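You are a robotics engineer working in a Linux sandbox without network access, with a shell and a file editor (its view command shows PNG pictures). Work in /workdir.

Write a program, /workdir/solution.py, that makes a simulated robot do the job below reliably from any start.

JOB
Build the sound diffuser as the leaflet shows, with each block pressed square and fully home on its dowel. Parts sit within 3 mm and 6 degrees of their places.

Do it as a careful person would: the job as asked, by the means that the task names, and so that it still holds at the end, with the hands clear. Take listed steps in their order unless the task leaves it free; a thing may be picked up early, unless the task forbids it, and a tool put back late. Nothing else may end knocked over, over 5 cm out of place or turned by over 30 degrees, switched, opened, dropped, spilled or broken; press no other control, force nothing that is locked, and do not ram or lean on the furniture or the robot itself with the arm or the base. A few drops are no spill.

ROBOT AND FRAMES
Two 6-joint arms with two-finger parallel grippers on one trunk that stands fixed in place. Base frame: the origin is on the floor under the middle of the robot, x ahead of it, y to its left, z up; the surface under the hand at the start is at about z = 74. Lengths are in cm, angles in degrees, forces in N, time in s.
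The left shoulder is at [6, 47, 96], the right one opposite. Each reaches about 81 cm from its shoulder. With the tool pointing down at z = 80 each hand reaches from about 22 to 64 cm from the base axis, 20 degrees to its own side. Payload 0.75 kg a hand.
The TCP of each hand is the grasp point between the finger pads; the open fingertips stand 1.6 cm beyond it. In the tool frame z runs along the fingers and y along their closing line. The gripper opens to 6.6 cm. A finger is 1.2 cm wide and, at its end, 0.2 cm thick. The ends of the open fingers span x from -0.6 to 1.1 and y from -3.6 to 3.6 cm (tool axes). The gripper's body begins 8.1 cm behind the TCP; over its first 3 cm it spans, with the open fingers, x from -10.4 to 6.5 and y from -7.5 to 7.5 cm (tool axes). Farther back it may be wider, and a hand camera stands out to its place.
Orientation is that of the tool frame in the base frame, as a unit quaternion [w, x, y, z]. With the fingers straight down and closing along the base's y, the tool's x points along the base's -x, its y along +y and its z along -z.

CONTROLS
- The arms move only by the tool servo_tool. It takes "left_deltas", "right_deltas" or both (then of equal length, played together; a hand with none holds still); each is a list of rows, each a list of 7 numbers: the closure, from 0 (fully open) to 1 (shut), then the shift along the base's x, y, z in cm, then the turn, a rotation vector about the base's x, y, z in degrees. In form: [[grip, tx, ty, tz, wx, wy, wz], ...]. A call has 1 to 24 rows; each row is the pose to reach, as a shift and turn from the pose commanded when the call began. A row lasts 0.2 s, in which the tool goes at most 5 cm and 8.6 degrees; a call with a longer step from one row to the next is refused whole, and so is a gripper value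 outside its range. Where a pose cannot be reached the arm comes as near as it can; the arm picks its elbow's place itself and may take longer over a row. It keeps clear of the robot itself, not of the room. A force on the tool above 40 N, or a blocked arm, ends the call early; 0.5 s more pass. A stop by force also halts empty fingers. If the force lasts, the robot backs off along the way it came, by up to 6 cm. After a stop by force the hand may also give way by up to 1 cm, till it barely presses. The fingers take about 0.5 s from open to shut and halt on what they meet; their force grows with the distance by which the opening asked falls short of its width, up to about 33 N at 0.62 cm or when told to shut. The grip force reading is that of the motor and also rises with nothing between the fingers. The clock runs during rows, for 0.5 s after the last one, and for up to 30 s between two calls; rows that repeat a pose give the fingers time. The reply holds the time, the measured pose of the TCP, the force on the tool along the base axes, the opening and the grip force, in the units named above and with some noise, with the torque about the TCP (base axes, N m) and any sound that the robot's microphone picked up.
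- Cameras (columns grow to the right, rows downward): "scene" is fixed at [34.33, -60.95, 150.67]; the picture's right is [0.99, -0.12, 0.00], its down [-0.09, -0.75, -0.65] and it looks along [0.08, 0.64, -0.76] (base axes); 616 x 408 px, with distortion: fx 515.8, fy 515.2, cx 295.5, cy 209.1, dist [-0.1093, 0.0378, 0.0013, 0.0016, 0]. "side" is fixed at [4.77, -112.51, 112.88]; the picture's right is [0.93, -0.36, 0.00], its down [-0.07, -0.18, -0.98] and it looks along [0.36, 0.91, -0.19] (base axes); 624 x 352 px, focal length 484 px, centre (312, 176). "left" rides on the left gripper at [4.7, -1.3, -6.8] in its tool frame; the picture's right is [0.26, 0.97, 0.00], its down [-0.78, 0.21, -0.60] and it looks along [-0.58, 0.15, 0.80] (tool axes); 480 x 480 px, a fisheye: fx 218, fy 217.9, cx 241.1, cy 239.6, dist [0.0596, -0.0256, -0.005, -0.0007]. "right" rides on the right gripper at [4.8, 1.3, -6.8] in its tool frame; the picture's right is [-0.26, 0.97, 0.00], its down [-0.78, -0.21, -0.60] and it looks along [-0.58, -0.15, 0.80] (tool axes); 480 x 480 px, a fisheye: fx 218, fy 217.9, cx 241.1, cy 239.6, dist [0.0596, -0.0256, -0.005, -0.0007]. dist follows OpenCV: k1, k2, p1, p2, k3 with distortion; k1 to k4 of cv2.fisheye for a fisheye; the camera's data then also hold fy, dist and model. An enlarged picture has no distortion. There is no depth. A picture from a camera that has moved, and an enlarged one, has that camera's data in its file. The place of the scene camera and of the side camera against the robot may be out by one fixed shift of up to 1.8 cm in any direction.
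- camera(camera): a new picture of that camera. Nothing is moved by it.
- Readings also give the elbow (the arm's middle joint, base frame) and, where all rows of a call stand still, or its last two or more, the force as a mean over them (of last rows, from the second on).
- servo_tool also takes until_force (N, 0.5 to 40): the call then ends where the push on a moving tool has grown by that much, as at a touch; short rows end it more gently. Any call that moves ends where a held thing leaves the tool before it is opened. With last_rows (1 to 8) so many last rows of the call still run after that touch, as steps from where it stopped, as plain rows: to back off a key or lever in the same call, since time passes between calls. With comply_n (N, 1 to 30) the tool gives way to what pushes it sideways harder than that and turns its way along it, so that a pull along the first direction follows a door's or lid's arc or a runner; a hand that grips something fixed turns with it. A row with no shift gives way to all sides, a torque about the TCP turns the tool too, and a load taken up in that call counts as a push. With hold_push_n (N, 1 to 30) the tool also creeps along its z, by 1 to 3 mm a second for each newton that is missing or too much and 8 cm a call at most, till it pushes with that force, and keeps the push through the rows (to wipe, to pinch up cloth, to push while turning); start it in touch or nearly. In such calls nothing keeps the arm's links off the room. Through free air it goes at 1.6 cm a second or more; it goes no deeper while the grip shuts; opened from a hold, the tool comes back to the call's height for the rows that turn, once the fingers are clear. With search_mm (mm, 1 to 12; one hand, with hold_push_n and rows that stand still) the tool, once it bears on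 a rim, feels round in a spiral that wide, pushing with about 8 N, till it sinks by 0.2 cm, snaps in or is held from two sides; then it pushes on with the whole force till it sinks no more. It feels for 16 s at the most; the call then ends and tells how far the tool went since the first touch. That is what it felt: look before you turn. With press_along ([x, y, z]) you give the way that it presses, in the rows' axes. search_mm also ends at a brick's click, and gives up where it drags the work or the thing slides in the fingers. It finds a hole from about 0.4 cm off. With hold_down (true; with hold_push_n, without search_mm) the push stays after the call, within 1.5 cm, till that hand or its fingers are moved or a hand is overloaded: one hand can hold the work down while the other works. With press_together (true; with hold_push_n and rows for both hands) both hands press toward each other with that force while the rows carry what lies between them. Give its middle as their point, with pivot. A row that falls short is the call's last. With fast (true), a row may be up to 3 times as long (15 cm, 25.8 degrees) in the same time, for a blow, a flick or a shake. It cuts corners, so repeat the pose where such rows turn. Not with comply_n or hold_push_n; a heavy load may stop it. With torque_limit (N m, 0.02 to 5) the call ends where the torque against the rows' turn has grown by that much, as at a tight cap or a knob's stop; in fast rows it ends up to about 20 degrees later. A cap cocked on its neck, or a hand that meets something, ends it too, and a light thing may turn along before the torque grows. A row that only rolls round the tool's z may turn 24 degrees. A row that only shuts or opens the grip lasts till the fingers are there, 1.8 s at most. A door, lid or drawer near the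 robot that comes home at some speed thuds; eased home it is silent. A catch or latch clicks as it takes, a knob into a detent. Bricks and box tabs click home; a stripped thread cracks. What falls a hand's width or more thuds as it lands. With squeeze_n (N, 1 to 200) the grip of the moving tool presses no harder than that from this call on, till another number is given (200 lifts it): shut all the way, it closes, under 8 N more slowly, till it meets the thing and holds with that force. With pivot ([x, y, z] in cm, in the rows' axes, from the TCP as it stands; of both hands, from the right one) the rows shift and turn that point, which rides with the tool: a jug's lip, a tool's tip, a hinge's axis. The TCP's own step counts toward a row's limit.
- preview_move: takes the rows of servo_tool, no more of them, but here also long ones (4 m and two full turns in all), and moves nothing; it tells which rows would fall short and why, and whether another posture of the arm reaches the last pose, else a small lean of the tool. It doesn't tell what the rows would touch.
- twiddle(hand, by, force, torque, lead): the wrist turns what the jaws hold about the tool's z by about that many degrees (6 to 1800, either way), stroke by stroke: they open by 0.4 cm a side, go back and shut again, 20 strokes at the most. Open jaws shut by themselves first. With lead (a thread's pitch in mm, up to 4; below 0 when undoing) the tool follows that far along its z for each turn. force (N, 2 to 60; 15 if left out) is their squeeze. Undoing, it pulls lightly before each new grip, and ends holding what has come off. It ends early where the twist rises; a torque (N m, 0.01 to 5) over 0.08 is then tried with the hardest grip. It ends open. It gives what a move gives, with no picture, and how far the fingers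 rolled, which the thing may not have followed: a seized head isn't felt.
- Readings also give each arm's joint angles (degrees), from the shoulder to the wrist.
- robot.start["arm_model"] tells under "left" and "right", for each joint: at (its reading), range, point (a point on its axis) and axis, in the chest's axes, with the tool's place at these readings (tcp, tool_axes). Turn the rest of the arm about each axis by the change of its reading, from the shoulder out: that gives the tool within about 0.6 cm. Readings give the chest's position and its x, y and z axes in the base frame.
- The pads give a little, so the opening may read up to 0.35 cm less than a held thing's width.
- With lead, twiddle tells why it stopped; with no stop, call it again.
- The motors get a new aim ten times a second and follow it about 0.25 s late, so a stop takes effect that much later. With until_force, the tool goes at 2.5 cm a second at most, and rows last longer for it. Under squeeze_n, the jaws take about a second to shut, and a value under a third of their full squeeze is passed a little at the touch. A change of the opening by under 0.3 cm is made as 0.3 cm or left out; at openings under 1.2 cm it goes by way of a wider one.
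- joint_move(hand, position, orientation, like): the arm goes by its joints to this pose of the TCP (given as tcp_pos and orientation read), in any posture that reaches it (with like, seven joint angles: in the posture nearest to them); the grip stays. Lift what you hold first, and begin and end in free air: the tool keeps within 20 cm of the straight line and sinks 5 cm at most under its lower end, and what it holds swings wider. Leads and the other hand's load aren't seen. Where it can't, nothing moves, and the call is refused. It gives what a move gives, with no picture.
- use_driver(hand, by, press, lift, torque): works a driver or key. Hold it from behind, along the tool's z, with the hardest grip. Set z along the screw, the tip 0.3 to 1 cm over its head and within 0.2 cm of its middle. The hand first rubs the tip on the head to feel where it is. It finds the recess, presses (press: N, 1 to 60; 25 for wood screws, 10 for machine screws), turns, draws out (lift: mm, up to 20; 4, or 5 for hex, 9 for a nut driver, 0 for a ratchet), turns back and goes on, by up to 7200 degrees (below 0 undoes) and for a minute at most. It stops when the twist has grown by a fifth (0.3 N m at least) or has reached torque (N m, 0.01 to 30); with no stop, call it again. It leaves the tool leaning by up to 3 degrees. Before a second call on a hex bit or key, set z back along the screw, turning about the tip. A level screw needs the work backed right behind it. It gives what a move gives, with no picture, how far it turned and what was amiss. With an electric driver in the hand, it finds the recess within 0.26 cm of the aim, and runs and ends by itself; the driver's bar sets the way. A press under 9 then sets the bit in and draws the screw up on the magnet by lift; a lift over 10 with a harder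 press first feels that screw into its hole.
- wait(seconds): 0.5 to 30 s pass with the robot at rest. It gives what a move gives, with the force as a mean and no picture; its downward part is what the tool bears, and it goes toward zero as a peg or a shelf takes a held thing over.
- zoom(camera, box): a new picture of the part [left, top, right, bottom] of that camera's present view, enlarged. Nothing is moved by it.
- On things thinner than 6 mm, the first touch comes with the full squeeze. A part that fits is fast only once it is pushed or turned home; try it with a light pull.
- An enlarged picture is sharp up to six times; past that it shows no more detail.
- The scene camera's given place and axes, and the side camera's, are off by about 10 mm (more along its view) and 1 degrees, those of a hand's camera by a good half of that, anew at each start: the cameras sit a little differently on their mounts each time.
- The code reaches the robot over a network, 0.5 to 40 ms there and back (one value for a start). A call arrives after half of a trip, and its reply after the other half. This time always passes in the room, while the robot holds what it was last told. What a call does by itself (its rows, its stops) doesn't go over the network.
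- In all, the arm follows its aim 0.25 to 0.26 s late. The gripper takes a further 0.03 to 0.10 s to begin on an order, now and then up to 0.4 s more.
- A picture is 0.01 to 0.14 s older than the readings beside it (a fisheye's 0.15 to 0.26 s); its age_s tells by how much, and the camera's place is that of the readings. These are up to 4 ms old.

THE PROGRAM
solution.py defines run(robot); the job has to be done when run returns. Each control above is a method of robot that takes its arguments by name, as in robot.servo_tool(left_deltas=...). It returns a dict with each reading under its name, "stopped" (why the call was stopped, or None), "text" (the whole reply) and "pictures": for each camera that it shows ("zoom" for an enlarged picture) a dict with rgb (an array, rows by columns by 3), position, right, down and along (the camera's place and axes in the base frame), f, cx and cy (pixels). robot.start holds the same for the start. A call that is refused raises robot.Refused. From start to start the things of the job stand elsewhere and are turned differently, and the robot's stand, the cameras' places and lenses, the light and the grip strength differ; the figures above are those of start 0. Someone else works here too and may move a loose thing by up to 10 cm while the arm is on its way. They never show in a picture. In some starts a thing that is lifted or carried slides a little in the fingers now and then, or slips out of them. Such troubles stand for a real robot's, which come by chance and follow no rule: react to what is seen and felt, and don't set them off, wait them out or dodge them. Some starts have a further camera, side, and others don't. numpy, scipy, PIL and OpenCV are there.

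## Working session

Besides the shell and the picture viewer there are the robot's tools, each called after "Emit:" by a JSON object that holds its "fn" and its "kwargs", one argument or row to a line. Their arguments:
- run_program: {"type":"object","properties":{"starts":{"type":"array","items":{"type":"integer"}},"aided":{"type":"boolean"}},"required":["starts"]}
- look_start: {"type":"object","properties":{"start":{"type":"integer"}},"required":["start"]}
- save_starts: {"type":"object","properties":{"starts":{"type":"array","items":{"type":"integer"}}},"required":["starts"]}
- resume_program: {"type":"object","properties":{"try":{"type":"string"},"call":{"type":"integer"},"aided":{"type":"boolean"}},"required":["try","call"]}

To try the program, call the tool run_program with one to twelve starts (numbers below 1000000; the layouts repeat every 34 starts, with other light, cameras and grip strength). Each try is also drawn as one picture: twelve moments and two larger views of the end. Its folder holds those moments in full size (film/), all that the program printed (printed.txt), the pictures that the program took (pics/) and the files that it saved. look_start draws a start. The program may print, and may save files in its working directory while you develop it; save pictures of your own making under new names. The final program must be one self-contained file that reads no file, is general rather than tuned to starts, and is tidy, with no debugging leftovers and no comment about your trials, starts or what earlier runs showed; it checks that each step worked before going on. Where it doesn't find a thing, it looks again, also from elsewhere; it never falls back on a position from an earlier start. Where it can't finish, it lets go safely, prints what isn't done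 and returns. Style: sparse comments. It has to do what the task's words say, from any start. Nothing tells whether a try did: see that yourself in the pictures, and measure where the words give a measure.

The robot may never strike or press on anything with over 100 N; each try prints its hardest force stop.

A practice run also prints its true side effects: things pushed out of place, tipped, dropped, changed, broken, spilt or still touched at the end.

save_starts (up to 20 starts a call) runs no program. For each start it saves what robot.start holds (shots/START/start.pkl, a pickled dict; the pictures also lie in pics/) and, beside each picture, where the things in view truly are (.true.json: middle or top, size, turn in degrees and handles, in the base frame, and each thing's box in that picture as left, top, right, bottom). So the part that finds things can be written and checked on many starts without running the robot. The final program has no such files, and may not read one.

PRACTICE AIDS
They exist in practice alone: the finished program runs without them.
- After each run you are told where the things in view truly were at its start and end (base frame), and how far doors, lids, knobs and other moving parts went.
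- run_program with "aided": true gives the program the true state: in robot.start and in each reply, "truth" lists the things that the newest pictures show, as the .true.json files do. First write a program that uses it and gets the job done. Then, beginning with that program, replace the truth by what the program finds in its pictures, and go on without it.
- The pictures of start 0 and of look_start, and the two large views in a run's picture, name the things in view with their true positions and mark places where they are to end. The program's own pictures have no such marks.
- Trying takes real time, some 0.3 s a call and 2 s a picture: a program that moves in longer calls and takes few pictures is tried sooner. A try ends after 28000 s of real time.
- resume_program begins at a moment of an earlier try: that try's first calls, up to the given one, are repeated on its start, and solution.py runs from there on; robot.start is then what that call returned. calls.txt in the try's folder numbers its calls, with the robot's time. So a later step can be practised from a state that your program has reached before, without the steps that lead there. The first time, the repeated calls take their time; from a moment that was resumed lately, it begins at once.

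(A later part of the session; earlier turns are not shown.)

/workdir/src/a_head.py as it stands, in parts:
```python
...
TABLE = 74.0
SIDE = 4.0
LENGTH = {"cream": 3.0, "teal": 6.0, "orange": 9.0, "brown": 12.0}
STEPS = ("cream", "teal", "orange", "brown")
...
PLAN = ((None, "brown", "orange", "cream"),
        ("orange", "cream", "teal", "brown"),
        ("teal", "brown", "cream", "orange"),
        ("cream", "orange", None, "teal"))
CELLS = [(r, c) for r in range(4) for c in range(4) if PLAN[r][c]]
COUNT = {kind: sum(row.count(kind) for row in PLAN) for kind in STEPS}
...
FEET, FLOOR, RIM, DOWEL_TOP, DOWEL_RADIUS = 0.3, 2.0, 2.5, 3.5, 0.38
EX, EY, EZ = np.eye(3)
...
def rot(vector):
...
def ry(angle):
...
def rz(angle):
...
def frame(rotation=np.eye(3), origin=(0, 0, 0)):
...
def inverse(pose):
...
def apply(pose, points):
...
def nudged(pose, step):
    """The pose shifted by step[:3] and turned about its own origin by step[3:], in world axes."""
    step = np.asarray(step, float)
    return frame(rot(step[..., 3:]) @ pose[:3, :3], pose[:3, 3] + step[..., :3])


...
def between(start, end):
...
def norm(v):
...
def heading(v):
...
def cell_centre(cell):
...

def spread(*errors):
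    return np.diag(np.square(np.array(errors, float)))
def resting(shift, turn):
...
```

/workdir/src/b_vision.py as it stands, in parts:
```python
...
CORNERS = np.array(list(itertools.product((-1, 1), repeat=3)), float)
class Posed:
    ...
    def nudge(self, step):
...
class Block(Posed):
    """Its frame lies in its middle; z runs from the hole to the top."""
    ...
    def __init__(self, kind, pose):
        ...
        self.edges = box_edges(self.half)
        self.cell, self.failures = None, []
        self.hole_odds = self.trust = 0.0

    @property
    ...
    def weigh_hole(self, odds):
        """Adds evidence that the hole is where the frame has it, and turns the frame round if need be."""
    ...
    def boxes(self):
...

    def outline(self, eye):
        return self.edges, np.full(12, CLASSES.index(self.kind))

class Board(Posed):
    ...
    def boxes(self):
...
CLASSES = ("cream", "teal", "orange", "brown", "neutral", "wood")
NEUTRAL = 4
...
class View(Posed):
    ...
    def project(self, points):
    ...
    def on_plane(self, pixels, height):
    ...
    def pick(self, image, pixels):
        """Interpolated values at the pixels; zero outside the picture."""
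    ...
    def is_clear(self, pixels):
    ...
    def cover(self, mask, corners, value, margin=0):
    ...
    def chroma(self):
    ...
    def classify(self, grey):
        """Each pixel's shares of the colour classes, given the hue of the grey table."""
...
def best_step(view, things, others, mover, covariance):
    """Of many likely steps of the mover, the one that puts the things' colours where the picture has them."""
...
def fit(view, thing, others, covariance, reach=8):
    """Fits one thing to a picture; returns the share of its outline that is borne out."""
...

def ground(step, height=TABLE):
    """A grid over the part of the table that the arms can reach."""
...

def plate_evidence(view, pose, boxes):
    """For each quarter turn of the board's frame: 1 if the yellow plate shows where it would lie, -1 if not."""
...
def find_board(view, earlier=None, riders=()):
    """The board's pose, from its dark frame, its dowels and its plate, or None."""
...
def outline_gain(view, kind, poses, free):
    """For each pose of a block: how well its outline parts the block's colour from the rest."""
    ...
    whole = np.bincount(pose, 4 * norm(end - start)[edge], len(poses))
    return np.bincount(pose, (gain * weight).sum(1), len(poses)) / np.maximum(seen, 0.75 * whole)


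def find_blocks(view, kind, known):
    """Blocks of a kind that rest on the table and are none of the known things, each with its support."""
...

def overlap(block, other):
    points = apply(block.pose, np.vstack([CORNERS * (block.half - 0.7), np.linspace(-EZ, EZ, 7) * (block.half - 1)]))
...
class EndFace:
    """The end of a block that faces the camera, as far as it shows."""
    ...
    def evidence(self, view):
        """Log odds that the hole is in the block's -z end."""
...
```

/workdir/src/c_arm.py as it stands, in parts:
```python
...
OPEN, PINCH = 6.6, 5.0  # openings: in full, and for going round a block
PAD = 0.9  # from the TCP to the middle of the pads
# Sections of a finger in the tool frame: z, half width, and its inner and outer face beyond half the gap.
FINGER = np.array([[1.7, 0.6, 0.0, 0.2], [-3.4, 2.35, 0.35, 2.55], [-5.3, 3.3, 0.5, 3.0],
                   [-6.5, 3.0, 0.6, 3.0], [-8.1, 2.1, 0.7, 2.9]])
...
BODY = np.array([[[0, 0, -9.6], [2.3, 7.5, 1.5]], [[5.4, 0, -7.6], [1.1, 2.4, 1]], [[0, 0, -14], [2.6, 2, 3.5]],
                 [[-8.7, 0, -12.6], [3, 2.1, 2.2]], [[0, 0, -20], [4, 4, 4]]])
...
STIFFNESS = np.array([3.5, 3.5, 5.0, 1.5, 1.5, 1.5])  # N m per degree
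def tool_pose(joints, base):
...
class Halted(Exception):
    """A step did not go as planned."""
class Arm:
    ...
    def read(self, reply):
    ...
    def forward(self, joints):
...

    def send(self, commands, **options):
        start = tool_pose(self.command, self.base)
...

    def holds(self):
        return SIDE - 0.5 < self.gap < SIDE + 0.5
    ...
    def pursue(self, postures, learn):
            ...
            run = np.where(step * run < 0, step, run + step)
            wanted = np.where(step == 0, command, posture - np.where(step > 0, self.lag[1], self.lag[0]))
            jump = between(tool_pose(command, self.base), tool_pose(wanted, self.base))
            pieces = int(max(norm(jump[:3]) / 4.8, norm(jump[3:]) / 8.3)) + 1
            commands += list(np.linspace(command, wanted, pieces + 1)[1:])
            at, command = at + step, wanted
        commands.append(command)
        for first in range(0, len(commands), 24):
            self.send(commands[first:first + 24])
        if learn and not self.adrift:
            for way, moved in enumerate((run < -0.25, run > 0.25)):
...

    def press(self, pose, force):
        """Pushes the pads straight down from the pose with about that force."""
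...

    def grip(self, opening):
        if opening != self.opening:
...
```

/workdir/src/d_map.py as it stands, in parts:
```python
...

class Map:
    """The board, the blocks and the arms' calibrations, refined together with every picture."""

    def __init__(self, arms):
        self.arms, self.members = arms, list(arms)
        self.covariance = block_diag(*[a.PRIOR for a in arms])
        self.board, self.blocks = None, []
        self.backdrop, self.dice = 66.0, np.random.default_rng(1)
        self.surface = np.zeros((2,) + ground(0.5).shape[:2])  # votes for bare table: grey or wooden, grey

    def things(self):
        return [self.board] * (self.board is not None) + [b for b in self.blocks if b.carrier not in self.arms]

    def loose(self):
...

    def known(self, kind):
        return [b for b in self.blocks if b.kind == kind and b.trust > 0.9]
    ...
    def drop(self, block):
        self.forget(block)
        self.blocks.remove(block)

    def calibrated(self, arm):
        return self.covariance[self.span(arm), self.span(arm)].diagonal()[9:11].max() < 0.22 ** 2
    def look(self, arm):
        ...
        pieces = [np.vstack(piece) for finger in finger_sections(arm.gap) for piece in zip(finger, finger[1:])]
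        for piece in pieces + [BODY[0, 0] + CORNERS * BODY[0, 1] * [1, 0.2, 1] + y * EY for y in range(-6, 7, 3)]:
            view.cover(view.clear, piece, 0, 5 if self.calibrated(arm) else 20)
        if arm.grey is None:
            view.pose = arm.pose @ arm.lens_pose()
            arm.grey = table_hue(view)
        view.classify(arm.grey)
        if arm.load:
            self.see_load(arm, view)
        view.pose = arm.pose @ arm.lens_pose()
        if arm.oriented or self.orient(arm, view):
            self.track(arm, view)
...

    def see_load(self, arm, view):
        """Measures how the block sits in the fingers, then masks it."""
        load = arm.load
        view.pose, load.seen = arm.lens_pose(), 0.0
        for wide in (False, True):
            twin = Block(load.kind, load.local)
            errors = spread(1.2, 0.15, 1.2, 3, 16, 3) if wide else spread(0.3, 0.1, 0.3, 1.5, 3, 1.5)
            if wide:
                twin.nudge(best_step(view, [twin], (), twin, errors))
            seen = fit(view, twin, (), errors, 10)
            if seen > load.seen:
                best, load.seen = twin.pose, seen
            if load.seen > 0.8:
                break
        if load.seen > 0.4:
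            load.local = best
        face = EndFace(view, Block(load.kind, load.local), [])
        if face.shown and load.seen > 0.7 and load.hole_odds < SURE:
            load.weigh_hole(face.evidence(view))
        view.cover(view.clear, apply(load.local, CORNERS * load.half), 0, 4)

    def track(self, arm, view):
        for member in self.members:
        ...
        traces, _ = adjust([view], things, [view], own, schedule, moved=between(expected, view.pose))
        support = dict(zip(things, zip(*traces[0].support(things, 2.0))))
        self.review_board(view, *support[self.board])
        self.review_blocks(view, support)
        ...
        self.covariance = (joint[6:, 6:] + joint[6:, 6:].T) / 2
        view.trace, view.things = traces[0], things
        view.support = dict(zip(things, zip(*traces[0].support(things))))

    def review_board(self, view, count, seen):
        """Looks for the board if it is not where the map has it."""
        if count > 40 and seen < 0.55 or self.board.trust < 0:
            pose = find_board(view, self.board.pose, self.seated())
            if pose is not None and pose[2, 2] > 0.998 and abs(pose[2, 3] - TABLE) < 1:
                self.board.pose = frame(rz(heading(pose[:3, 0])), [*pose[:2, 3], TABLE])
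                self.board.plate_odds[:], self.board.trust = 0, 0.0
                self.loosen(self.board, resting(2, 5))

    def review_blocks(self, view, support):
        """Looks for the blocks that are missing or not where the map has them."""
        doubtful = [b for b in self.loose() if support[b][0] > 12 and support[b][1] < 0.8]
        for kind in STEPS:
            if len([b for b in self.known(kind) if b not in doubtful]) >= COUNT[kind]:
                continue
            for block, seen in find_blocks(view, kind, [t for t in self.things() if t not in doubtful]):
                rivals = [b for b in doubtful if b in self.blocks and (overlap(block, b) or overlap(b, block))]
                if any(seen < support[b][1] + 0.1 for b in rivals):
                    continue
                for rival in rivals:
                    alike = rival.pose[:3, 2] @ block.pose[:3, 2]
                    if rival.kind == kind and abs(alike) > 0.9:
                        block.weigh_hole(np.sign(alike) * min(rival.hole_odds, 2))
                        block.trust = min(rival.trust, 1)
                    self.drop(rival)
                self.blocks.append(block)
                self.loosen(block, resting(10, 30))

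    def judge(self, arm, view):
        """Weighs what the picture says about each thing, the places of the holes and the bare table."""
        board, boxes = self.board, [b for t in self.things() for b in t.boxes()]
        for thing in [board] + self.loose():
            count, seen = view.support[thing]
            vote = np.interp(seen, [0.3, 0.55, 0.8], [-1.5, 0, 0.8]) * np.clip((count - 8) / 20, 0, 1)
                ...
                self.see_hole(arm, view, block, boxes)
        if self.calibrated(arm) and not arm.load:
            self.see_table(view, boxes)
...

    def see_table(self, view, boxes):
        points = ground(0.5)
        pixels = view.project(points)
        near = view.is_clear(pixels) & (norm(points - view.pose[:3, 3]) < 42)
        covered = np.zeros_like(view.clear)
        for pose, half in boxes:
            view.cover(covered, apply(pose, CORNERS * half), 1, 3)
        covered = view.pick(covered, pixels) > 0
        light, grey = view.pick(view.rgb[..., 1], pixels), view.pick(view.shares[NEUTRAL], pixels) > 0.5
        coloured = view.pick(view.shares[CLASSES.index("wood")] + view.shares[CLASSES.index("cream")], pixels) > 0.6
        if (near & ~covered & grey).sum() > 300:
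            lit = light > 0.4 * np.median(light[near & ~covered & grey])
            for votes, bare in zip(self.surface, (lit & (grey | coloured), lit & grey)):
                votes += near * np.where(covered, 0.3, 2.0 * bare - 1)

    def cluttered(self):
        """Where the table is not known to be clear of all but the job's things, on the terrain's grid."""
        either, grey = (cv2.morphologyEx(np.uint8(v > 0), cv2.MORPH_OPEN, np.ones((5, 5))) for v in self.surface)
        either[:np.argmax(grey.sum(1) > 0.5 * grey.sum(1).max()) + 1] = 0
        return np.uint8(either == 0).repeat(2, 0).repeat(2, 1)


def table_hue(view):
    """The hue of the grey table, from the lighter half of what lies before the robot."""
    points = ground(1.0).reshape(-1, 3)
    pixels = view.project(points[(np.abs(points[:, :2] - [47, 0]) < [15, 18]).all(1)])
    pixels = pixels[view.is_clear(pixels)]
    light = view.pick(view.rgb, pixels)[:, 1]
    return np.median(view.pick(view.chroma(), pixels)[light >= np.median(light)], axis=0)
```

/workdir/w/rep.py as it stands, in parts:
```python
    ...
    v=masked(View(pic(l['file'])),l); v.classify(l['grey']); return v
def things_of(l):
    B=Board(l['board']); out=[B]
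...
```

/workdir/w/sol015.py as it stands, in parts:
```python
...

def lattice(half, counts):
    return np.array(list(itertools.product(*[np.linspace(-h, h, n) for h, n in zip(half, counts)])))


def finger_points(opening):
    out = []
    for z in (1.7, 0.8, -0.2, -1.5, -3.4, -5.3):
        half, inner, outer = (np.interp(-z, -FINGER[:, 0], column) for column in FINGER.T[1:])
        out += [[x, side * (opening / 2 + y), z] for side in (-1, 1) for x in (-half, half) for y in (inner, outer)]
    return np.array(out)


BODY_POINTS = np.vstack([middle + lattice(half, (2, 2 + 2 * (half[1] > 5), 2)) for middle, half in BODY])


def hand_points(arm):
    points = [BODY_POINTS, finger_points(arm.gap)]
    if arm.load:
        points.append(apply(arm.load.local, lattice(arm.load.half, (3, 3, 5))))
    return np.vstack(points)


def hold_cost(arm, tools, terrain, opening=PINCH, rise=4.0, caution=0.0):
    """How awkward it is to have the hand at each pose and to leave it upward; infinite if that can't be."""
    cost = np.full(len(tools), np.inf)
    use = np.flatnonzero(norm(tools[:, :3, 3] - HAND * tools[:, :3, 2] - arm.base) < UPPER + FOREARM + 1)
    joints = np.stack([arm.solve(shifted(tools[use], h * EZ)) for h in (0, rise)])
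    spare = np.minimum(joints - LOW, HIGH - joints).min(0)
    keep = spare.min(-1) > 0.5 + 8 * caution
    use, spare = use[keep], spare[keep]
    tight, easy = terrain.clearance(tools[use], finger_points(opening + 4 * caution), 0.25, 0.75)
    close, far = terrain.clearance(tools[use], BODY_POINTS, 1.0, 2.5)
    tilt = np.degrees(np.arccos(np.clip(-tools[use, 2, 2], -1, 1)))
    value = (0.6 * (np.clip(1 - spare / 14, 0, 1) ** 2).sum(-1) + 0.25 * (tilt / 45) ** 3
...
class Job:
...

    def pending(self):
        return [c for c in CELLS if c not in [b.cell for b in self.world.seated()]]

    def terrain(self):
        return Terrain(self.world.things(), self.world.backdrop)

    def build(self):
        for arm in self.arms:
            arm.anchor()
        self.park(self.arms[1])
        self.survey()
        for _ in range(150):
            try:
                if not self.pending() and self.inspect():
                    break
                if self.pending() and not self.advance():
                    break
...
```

View /workdir/w/a.png

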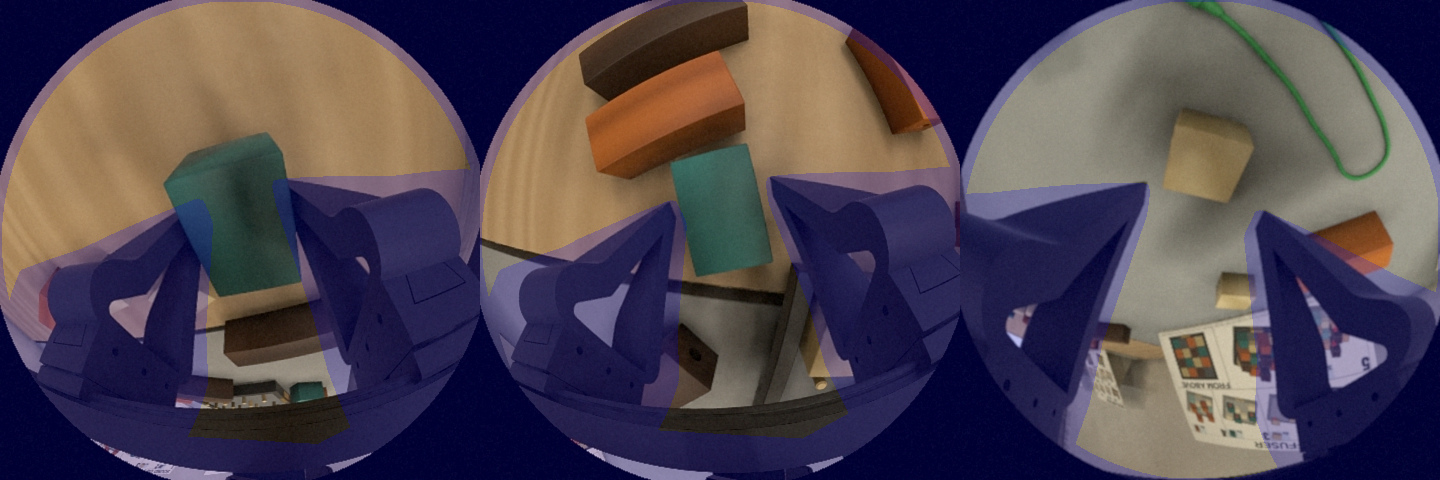

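```bash
cd /workdir/src; cp -r ../src ../w/src015; python3 - <<'E'
import re
def sub(f,a,b,n=1):
    s=open(f).read(); assert s.count(a)>=1,(f,a); assert n!=1 or s.count(a)==1,(f,a,s.count(a)); open(f,'w').write(s.replace(a,b))
def cut(f,a,b,new):
    s=open(f).read(); i=s.index(a); j=s.index(b,i) if b else len(s); open(f,'w').write(s[:i]+new+s[j:])

# ---- head: the grid over the table
open('a_head.py','a').write('''

def lattice(half, counts):
    return np.array(list(itertools.product(*[np.linspace(-h, h, n) for h, n in zip(half, counts)])))


def ground(step, height=TABLE):
    """A grid over the part of the table that the arms can reach."""
    x, y = np.meshgrid(np.arange(24, 80, step), np.arange(-66, 66, step), indexing="ij")
    return np.stack([x, y, np.full_like(x, height, float)], -1)


MESH = 0.25
GRID = ground(MESH)


def on_grid(points):
    return tuple(np.clip((points[..., k] - GRID[0, 0, k]) / MESH + 0.5, 0, GRID.shape[k] - 1).astype(int) for k in (0, 1))


def grown(layer, radius):
    return cv2.dilate(layer, cv2.getStructuringElement(cv2.MORPH_ELLIPSE, (2 * round(radius / MESH) + 1,) * 2))


def shrunk(mask, radius):
    return 1 - grown(1 - mask, radius)


def footprint(corners, margin=0.0):
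    mask = np.zeros(GRID.shape[:2], np.uint8)
    cv2.fillConvexPoly(mask, cv2.convexHull(np.int32(np.column_stack(on_grid(corners)[::-1]))), 1)
    return grown(mask, margin)
''')

# ---- vision
cut('b_vision.py','def ground(step','def plate_evidence','')
sub('b_vision.py','np.maximum(seen, 0.75 * whole)','np.maximum(seen, 0.75 * whole + 1e-6)')
sub('b_vision.py','''        self.cell, self.failures = None, []
        self.hole_odds = self.trust = 0.0
''','''        self.cell, self.failures, self.presses = None, [], 0
        self.hole_odds = self.trust = 0.0
''')
sub('b_vision.py','''    def outline(self, eye):
        return self.edges, np.full(12''','''    def points(self):
        return apply(self.pose, lattice(self.half, (3, 3, 5)))

    def outline(self, eye):
        return self.edges, np.full(12''')
cut('b_vision.py','def find_blocks','def overlap','''def unexplained(view, kind, known):
    free = view.clear.copy()
    for thing in known:
        if thing.kind == kind:
            view.cover(free, thing.corners(), 0)
    return free


def find_blocks(view, kind, known, area):
    """Blocks of a kind that rest on that area of the table and are none of the known things, each with its support."""
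    free, own = unexplained(view, kind, known), view.shares[CLASSES.index(kind)]
    poses = []
    for height, turns in ((SIDE / 2, rz(np.arange(0, 180, 10)) @ ry(90)), (LENGTH[kind] / 2, rz(np.arange(0, 90, 10)))):
        middles = ground(0.7, TABLE + height).reshape(-1, 3)
        middles = middles[(norm(middles - view.pose[:3, 3]) < 55) & (area[on_grid(middles)] > 0)]
        middles = middles[view.pick(own * free, view.project(middles)) > 0.3]
        core = view.pick(own * free, view.project(middles[:, None] + 1.1 * np.vstack([np.eye(3), -np.eye(3)]))).mean(1)
        ring = view.pick(own, view.project(middles[:, None] + 7 * rz(np.arange(0, 360, 30))[..., 0])).mean(1)
        order = np.argsort(ring - core)[:300]
        poses.append(frame(turns, middles[order[(core - ring / 2)[order] > 0.35], None]).reshape(-1, 4, 4))
    poses, found = np.concatenate(poses), []
    if not len(poses):
        return found
    gains = outline_gain(view, kind, poses, free) + 0.08 * (kind == "cream") * poses[:, 2, 2]
    for _ in range(10):
        if gains.max() < 0.35:
            break
        block = Block(kind, poses[gains.argmax()])
        gains[norm(poses[:, :3, 3] - block.pose[:3, 3]) < 1.5] = 0
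        others = known + [b for b, _ in found]
        support = fit(view, block, others, resting(0.5, 5))
        if kind == "cream" and block.pose[2, 2] < 0.5:
            upright = Block(kind, frame(rz(heading(block.pose[:3, 2])), block.pose[:3, 3] - 0.5 * EZ))
            seen = fit(view, upright, others, resting(0.7, 5), 12)
            block, support = (upright, seen) if seen > support - 0.12 else (block, support)
        if support > 0.55 and not any(overlap(block, other) for other in others):
            found.append((block, support))
            view.cover(free, block.corners(), 0)
            gains *= view.pick(free, view.project(poses[:, :3, 3]))
    return found


def find_stray(view, kind, known, area, dice):
    """Like find_blocks, for one block that has come to lie any way on top of other things."""
    free = unexplained(view, kind, known)
    blobs = cv2.erode(np.uint8(view.shares[CLASSES.index(kind)] * free > 0.5), np.ones((9, 9)))
    pixels = np.argwhere(blobs)[:, ::-1]
    if len(pixels) < 20:
        return []
    middles = view.on_plane(dice.choice(pixels, 200000), TABLE + dice.uniform(2, 17, 200000))
    beside = np.any([footprint(t.corners(), 3.0) for t in known], axis=0) * area
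    middles = middles[(beside[on_grid(middles)] > 0) & (norm(middles - view.pose[:3, 3]) < 40)][:30000]
    if len(middles) < 100:
        return []
    poses = frame(Rotation.from_quat(dice.normal(size=(len(middles), 4))).as_matrix(), middles)
    for keep, scale in ((400, 1.0), (200, 0.7), (100, 0.45), (60, 0.3)):
        poses = poses[np.argsort(-outline_gain(view, kind, poses, free))[:keep]]
        steps = dice.normal(size=(6000 // keep, keep, 6)) * scale * [0.6, 0.6, 1.2, 12, 12, 12]
        poses = np.concatenate([poses, nudged(poses, steps).reshape(-1, 4, 4)])
    found = []
    for pose in poses[np.argsort(-outline_gain(view, kind, poses, free))[:200:20]]:
        block = Block(kind, pose)
        support = fit(view, block, known, spread(1, 1, 1, 10, 10, 10))
        if support > 0.7 and block.corners()[:, 2].min() > TABLE - 0.7 and not any(overlap(block, t) for t in known):
            found.append((block, support))
    return sorted(found, key=lambda f: -f[1])[:1]


''')
sub('a_head.py','return frame(rot(step[..., 3:]) @ pose[:3, :3], pose[:3, 3] + step[..., :3])',
 '''turns = rot(step[..., 3:].reshape(-1, 3)).reshape(step.shape[:-1] + (3, 3))
    return frame(turns @ pose[..., :3, :3], pose[..., :3, 3] + step[..., :3])''')

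# ---- arm
cut('c_arm.py','    def send(self','    def holds','''    def send(self, commands):
        """Plays joint commands as rows, with more between them where a step is too long."""
        commands, k = [self.command, *commands], 1
        while k < len(commands):
            step = between(*tool_pose(np.array(commands[k - 1:k + 1]), self.base))
            if norm(step[:3]) > 4.8 or norm(step[3:]) > 8.3:
                commands.insert(k, (commands[k - 1] + commands[k]) / 2)
            else:
                k += 1
        for first in range(0, len(commands) - 1, 24):
            part = np.array(commands[first:first + 25])
            start, *poses = tool_pose(part, self.base)
            rows = [[float(1 - self.opening / OPEN), *map(float, between(start, pose))] for pose in poses]
            reply = self.robot.servo_tool(**{self.side + "_deltas": rows})
            self.read(reply)
            self.command = part[-1]
            if reply["stopped"] or "out of reach" in reply["text"]:
                self.command, self.adrift = self.joints, True
                raise Halted(reply["stopped"] or "a pose is out of reach")
            if self.load and not self.holds():
                raise Halted("the block has left the fingers")

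''')
sub('c_arm.py','''            wanted = np.where(step == 0, command, posture - np.where(step > 0, self.lag[1], self.lag[0]))
            jump = between(tool_pose(command, self.base), tool_pose(wanted, self.base))
            pieces = int(max(norm(jump[:3]) / 4.8, norm(jump[3:]) / 8.3)) + 1
            commands += list(np.linspace(command, wanted, pieces + 1)[1:])
            at, command = at + step, wanted
        commands.append(command)
        for first in range(0, len(commands), 24):
            self.send(commands[first:first + 24])
''','''            command = np.where(step == 0, command, posture - np.where(step > 0, self.lag[1], self.lag[0]))
            commands.append(command)
            at = at + step
        self.send(commands + [command])
''')
cut('c_arm.py','    def press(self','    def grip','''    def press(self, pose, point, force, sway=0.0):
        """Pushes a point of the tool frame down from the pose with about that force, circling with a force of sway."""
        posture = self.solve(pose)
        slopes = (self.forward(posture + 0.01 * np.eye(6)) - pose)[:, :3] @ [*point, 1] / 0.01
        give = slopes.T * np.degrees(0.01) / STIFFNESS
        share = np.clip(0.5 + (posture - force * give[2] - self.joints) / 0.2, 0, 1)
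        command = posture - force * give[2] - (self.lag[0] + share * (self.lag[1] - self.lag[0]))
        circle = sway * rz(np.arange(0, 720 * (sway > 0), 51.0))[..., 0] @ give
        self.send([*np.linspace(self.command, command, 5)[1:], *(command + circle), command])

''')
sub('c_arm.py','''PAD = 0.9  # from the TCP to the middle of the pads
''','''PAD, TIP = 0.9, 1.7  # from the TCP to the middle of the pads and to their ends
''')
sub('c_arm.py','FINGER = np.array([[1.7,','FINGER = np.array([[TIP,')

# ---- map
cut('d_map.py','class Map:','    def things','''class Map:
    """The board, the blocks and the arms' calibrations, refined together with every picture."""

    def __init__(self, arms):
        self.arms, self.members = arms, list(arms)
        self.covariance = block_diag(*[a.PRIOR for a in arms])
        self.board, self.blocks, self.lost = None, [], []
        self.dice = np.random.default_rng(1)
        self.surface = np.zeros((2,) + GRID.shape[:2])  # votes for bare table: of any colour, grey
        self.usable, self.area = None, np.ones(GRID.shape[:2], np.uint8)
        self.bounds = (-66.0, 66.0, 66.0)  # right, left and far

''')
sub('d_map.py','''    def known(self, kind):''','''    def pending(self):
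        return [c for c in CELLS if c not in [b.cell for b in self.seated()]]

    def complete(self):
        return self.board is not None and self.board.trust > 0.9 and all(len(self.known(k)) >= COUNT[k] for k in STEPS)

    def cell_under(self, block):
        """The cell of its colour whose dowel a block has been put on, if any."""
        pose = inverse(self.board.pose) @ block.pose
        for cell in self.pending():
            offset = pose[:3, 3] - seat_pose(block.kind, cell)[:3, 3]
            if PLAN[cell[0]][cell[1]] == block.kind and norm(offset[:2]) < 0.6 and offset[2] < 0.9 and abs(pose[2, 2]) > 0.99:
                return cell
        return None

    def known(self, kind):''')
sub('d_map.py','''        self.blocks.remove(block)
''','''        self.blocks.remove(block)
        self.lost.append(block.pose[:3, 3])
''')
sub('d_map.py','''        for piece in pieces + [BODY[0, 0] + CORNERS * BODY[0, 1] * [1, 0.2, 1] + y * EY for y in range(-6, 7, 3)]:''',
'''        for piece in pieces + [BODY[0, 0] + CORNERS * BODY[0, 1] * [1, 0.2, 1] + [0, y, 0.7] for y in range(-6, 7, 3)]:''')
sub('d_map.py','''        if arm.grey is None:
            view.pose = arm.pose @ arm.lens_pose()
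            arm.grey = table_hue(view)
        view.classify(arm.grey)
        if arm.load:
            self.see_load(arm, view)
        view.pose = arm.pose @ arm.lens_pose()
''','''        view.pose = arm.pose @ arm.lens_pose()
        if arm.grey is None:
            arm.grey = table_hue(view)
        view.classify(arm.grey)
        if arm.load:
            self.see_load(arm, view)
''')
cut('d_map.py','    def see_load','    def track','''    def see_load(self, arm, view):
        """Measures how the block sits in the fingers, then masks it."""
        load, others = arm.load, self.things()
        axes, best, load.seen = block_diag(*[arm.pose[:3, :3]] * 2), load.pose, 0.25
        for errors in (spread(0.3, 0.1, 0.3, 1.5, 3, 1.5), spread(1.2, 0.15, 1.2, 3, 16, 3), spread(2.5, 0.2, 2.5, 3, 45, 3)):
            twin, wide = Block(load.kind, load.pose), errors[0, 0] > 1
            if wide:
                twin.nudge(best_step(view, [twin], others, twin, axes @ errors @ axes.T))
            seen = fit(view, twin, others, axes @ errors @ axes.T, 10)
            if seen > load.seen + 0.15:
                best, load.seen = twin.pose, seen
            if load.seen > 0.8:
                break
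        load.pose = best
        face = EndFace(view, load, [b for t in others for b in t.boxes()])
        if face.shown and load.seen > 0.7 and load.hole_odds < SURE:
            load.weigh_hole(face.evidence(view))
        view.cover(view.clear, load.corners(), 0, 4)

''')
sub('d_map.py','''        support = dict(zip(things, zip(*traces[0].support(things, 2.0))))
        self.review_board(view, *support[self.board])''','''        support = self.support(traces[0], things, 2.0)
        self.review_board(view, *support[self.board])''')
sub('d_map.py','''        view.trace, view.things = traces[0], things
        view.support = dict(zip(things, zip(*traces[0].support(things))))
''','''        view.support = self.support(traces[0], things, 1.5)

    def support(self, trace, things, width):
        """For each thing: how many of its outline's points show and the share borne out; the board's with its blocks."""
        count, seen = trace.support(things, width)
        whole = count * [t is self.board or t.carrier is self.board for t in things]
        return {**dict(zip(things, zip(count, seen))), self.board: (whole.sum(), whole @ seen / max(whole.sum(), 1))}
''')
cut('d_map.py','    def review_board','    def judge','''    def review_board(self, view, count, seen):
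        """Looks for the board if it is not where the map has it."""
        if count > 60 and seen < 0.5 or self.board.trust < 0:
            pose = find_board(view, self.board.pose, self.seated())
            if pose is not None and pose[2, 2] > 0.998 and abs(pose[2, 3] - TABLE) < 1:
                self.board.pose = frame(rz(heading(pose[:3, 0])), [*pose[:2, 3], TABLE])
                self.board.plate_odds[:], self.board.trust = 0, 0.0
                self.loosen(self.board, resting(2, 5))

    def review_blocks(self, view, support):
        """Looks for blocks that the map lacks or has somewhere else."""
        doubtful = [b for b in self.loose() if support[b][0] > 12 and support[b][1] < 0.8]
        for kind in STEPS:
            known = [t for t in self.things() if t not in doubtful]
            lacking = len([b for b in self.known(kind) if b not in doubtful]) < COUNT[kind]
            found = [(*f, resting(10, 30)) for f in find_blocks(view, kind, known, self.area) if lacking or f[1] > 0.8]
            if self.usable is not None and len(self.known(kind)) < COUNT[kind] and not any(f[1] > 0.85 for f in found):
                found += [(*f, spread(2, 2, 2, 15, 15, 15)) for f in find_stray(view, kind, known, self.area, self.dice)]
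            for block, seen, errors in found:
                rivals = [b for b in self.loose() if overlap(block, b) or overlap(b, block)]
                if any(seen < support[b][1] + 0.1 for b in rivals):
                    continue
                for rival in rivals:
                    alike = rival.pose[:3, 2] @ block.pose[:3, 2]
                    if rival.kind == kind and abs(alike) > 0.9:
                        block.weigh_hole(np.sign(alike) * min(rival.hole_odds, 2))
                        block.trust = min(rival.trust, 1)
                    self.drop(rival)
                self.blocks.append(block)
                self.loosen(block, errors)
                support[block] = (0, seen)

''')
sub('d_map.py','''        if self.calibrated(arm) and not arm.load:''','''        if self.usable is None and self.calibrated(arm):''')
cut('d_map.py','    def see_table','def table_hue','''    def see_table(self, view, boxes):
        pixels = view.project(GRID)
        near = view.is_clear(pixels) & (norm(GRID - view.pose[:3, 3]) < 42)
        covered = np.zeros_like(view.clear)
        for pose, half in boxes:
            view.cover(covered, apply(pose, CORNERS * half), 1, 3)
        near &= view.pick(covered, pixels) == 0
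        light, grey = view.pick(view.rgb[..., 1], pixels), view.pick(view.shares[NEUTRAL], pixels) > 0.5
        wooden = view.pick(view.shares[CLASSES.index("wood")] + view.shares[CLASSES.index("cream")], pixels) > 0.5
        if (near & grey).sum() > 1000:
            lit = light > 0.4 * np.median(light[near & grey])
            hue = view.pick(view.chroma(), pixels) - np.median(view.pick(view.chroma(), pixels)[near & grey], axis=0)
            gaudy = grown(np.uint8(near & (norm(hue) > 0.2) & (np.abs(hue @ [0.8, 0.6]) > 0.2)), 0.75) > 0
            self.surface += near * (2.0 * np.array([lit & (grey | wooden) & ~gaudy, lit & grey]) - 1)

    def stake_out(self):
        """Settles what may be used of the table: the job's own part and the wide bare stretches beside it."""
        corners = np.vstack([t.corners() for t in self.things() if t.trust > 0.9])
        own, far = footprint(corners), max(corners[:, 0].max() + 1.5, 60)
        bare, grey = np.uint8(self.surface > 0)
        rows = (grey | own).sum(1)
        bare = shrunk(grown(bare | own, 0.9), 0.9)
        bare[:np.argmax(rows > 0.5 * rows.max()) + 2] = bare[GRID[..., 0] > far] = 0
        _, parts = cv2.connectedComponents(shrunk(np.pad(bare, 1), 6.5)[1:-1, 1:-1] | own)
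        self.usable = grown(np.uint8(parts == parts[own > 0][0]), 6.5) & bare
        self.area = grown(self.usable, 5.0)
        across = GRID[0, self.usable.any(0), 1]
        self.bounds = (across.min(), across.max(), far)
        self.lost.clear()


''')
sub('a_head.py','''def spread(*errors):''','''def seat_pose(kind, cell):
    """In the board's frame."""
    return frame(origin=cell_centre(cell) + (FLOOR + LENGTH[kind] / 2) * EZ)


def spread(*errors):''')
E
cd ../w; cat > tab.py <<'E'
from rep import *
out=[]
for run in sys.argv[1:]:
    L=looks(run); W=Map([]) if 0 else Map.__new__(Map); W.arms=[]; W.lost=[]; W.surface=np.zeros((2,)+GRID.shape[:2])
    for n in range(2,15):
        if n==8: continue
        T=things_of(L[n]); W.see_table(view_of(L[n]),[b for t in T for b in t.boxes()])
    W.board,W.blocks=T[0],T[1:]
    for t in T: t.trust=2
    W.stake_out(); print(W.bounds)
    out.append(np.dstack([W.usable*255,(W.surface[0]>0)*160+(W.surface[0]==0)*60,(W.surface[1]>0)*200]).astype(np.uint8)[::-1,::-1])
save('a.png',mont(out,2))
E
python3 tab.py 015_start0 015_start1 015_start8
```

```text
(np.float64(-58.25), np.float64(35.75), np.float64(68.56616757636324))
(np.float64(-53.25), np.float64(28.25), np.float64(70.7736008706953))
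(np.float64(-58.0), np.float64(58.0), np.float64(72.9148218145345))
```

View /workdir/w/a.png

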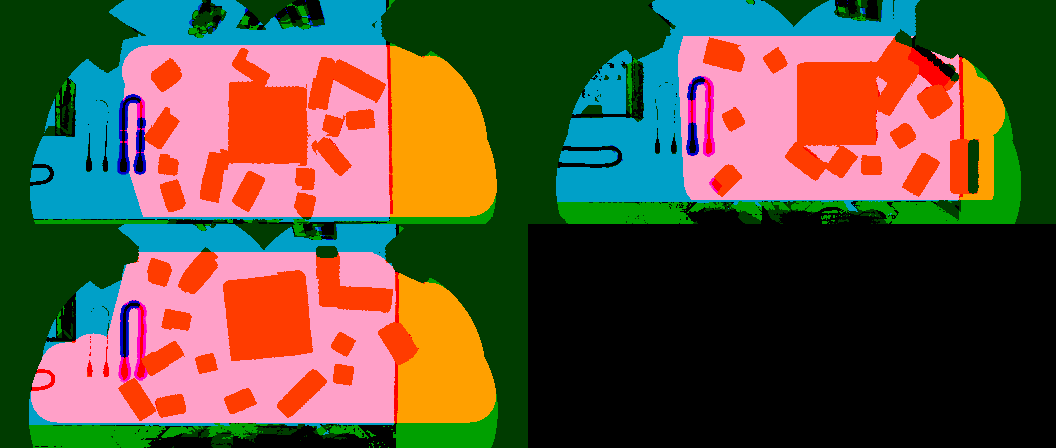

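```bash
cd /workdir; ls; ls src w; wc -l src/*.py; cat src/build.sh; cat src/a_head.py
```

```text
__pycache__
pics
runs
shots
solution.py
src
start0
w
src:
a_head.py
b_vision.py
build.sh
c_arm.py
d_map.py
e_plan.py
f_job.py
x1.py
x2.py
x3.py
x4.py
x5.py
x6.py
x7.py
x8.py
x_base.py
x_dev.py
x_log.py

w:
a.png
a1.png
a1.py
a10.png
a14.png
a15.png
a16.png
a24.png
a29.png
a31.png
a6.png
a8.png
a9.png
b.png
bg.py
body.pkl
body.py
body2.py
cal.py
cal2.py
colstat.py
dev.py
dims.pkl
dims.py
ekf.py
ends.pkl
ends.py
fing.py
ho0.pkl
ho16.pkl
ho6.pkl
ho9.pkl
holes1.pkl
holes15.pkl
lay.py
left.png
m.py
m0.png
m1.png
m10.png
m11.png
m12.png
m13.png
m14.png
m15.png
m16.png
m17.png
m18.png
m19.png
m2.png
m20.png
m21.png
m22.png
m23.png
m24.png
m25.png
m26.png
m27.png
m28.png
m29.png
m3.png
m30.png
m31.png
m32.png
m33.png
m4.png
m5.png
m6.png
m7.png
m8.png
m9.png
mnt.py
mock.py
mounts.pkl
o1.txt
o2.txt
play.py
rep.py
right.png
seat.py
seatstat.py
sol015.py
src015
stiff.py
surv.py
t1.py
t16.txt
t6.txt
t9.txt
tab.py
trk.py
trk0.pkl
trk16.pkl
trk6.pkl
trk9.pkl
truth.py
wood.py
   152 src/a_head.py
   568 src/b_vision.py
   203 src/c_arm.py
   247 src/d_map.py
   298 src/e_plan.py
   340 src/f_job.py
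    19 src/x1.py
    26 src/x2.py
    36 src/x3.py
    21 src/x4.py
    67 src/x5.py
    32 src/x6.py
    17 src/x7.py
    27 src/x8.py
    88 src/x_base.py
    19 src/x_dev.py
    74 src/x_log.py
  2234 total
#!/bin/sh
cd /workdir/src; cat [a-w]_*.py "$@" > ../solution.py; python -m py_compile ../solution.py
"""Builds the sound diffuser of the leaflet: 14 blocks pressed onto the dowels of the board."""
import itertools

import cv2
import numpy as np
from scipy.linalg import block_diag
from scipy.spatial.transform import Rotation

TABLE = 74.0
SIDE = 4.0
LENGTH = {"cream": 3.0, "teal": 6.0, "orange": 9.0, "brown": 12.0}
STEPS = ("cream", "teal", "orange", "brown")
# The leaflet's view from above; the yellow plate lies below the last row.
PLAN = ((None, "brown", "orange", "cream"),
        ("orange", "cream", "teal", "brown"),
        ("teal", "brown", "cream", "orange"),
        ("cream", "orange", None, "teal"))
CELLS = [(r, c) for r in range(4) for c in range(4) if PLAN[r][c]]
COUNT = {kind: sum(row.count(kind) for row in PLAN) for kind in STEPS}
PITCH, OUTER, INNER = 4.15, 9.55, 8.35
FEET, FLOOR, RIM, DOWEL_TOP, DOWEL_RADIUS = 0.3, 2.0, 2.5, 3.5, 0.38
EX, EY, EZ = np.eye(3)


# ---------------------------------------------------------------- geometry

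def rot(vector):
    return Rotation.from_rotvec(np.radians(vector)).as_matrix()


def rotvec(matrix):
    return np.degrees(Rotation.from_matrix(matrix).as_rotvec())


def axis_rot(axis, angle):
    """Rotation matrices about a coordinate axis, for one angle or an array of them."""
    a = np.radians(angle)
    i, j = (axis + 1) % 3, (axis + 2) % 3
    out = np.zeros(np.shape(a) + (3, 3))
    out[..., axis, axis] = 1
    out[..., i, i] = out[..., j, j] = np.cos(a)
    out[..., j, i] = np.sin(a)
    out[..., i, j] = -np.sin(a)
    return out


def rx(angle):
    return axis_rot(0, angle)


def ry(angle):
    return axis_rot(1, angle)


def rz(angle):
    return axis_rot(2, angle)


def frame(rotation=np.eye(3), origin=(0, 0, 0)):
    rotation, origin = np.asarray(rotation), np.asarray(origin, float)
    out = np.zeros(np.broadcast_shapes(rotation.shape[:-2], origin.shape[:-1]) + (4, 4))
    out[..., :3, :3], out[..., :3, 3], out[..., 3, 3] = rotation, origin, 1
    return out


def inverse(pose):
    back = np.swapaxes(pose[..., :3, :3], -1, -2)
    return frame(back, -(back @ pose[..., :3, 3:])[..., 0])


def apply(pose, points):
    return np.asarray(points) @ pose[:3, :3].T + pose[:3, 3]


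def nudged(pose, step):
    """The pose shifted by step[:3] and turned about its own origin by step[3:], in world axes."""
    step = np.asarray(step, float)
    turns = rot(step[..., 3:].reshape(-1, 3)).reshape(step.shape[:-1] + (3, 3))
    return frame(turns @ pose[..., :3, :3], pose[..., :3, 3] + step[..., :3])


def shifted(pose, shift):
    return frame(pose[..., :3, :3], pose[..., :3, 3] + np.asarray(shift, float))


def between(start, end):
    return np.r_[end[:3, 3] - start[:3, 3], rotvec(end[:3, :3] @ start[:3, :3].T)]


def norm(v):
    return np.linalg.norm(v, axis=-1)


def unit(v):
    return v / np.maximum(norm(v), 1e-9)[..., None]


def heading(v):
    return np.degrees(np.arctan2(v[..., 1], v[..., 0]))


def wrap(angle, period=360.0):
    return (angle + period / 2) % period - period / 2


def cell_centre(cell):
    return np.array([(cell[1] - 1.5) * PITCH, (1.5 - cell[0]) * PITCH, 0.0])


def seat_pose(kind, cell):
    """In the board's frame."""
    return frame(origin=cell_centre(cell) + (FLOOR + LENGTH[kind] / 2) * EZ)


def spread(*errors):
    return np.diag(np.square(np.array(errors, float)))


def resting(shift, turn):
    return spread(shift, shift, 0.003, 0.01, 0.01, turn)


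def lattice(half, counts):
    return np.array(list(itertools.product(*[np.linspace(-h, h, n) for h, n in zip(half, counts)])))


def ground(step, height=TABLE):
    """A grid over the part of the table that the arms can reach."""
    x, y = np.meshgrid(np.arange(24, 80, step), np.arange(-66, 66, step), indexing="ij")
    return np.stack([x, y, np.full_like(x, height, float)], -1)


MESH = 0.25
GRID = ground(MESH)


def on_grid(points):
    return tuple(np.clip((points[..., k] - GRID[0, 0, k]) / MESH + 0.5, 0, GRID.shape[k] - 1).astype(int) for k in (0, 1))


def grown(layer, radius):
    return cv2.dilate(layer, cv2.getStructuringElement(cv2.MORPH_ELLIPSE, (2 * round(radius / MESH) + 1,) * 2))


def shrunk(mask, radius):
    return 1 - grown(1 - mask, radius)


def footprint(corners, margin=0.0):
    mask = np.zeros(GRID.shape[:2], np.uint8)
    cv2.fillConvexPoly(mask, cv2.convexHull(np.int32(np.column_stack(on_grid(corners)[::-1]))), 1)
    return grown(mask, margin)
```

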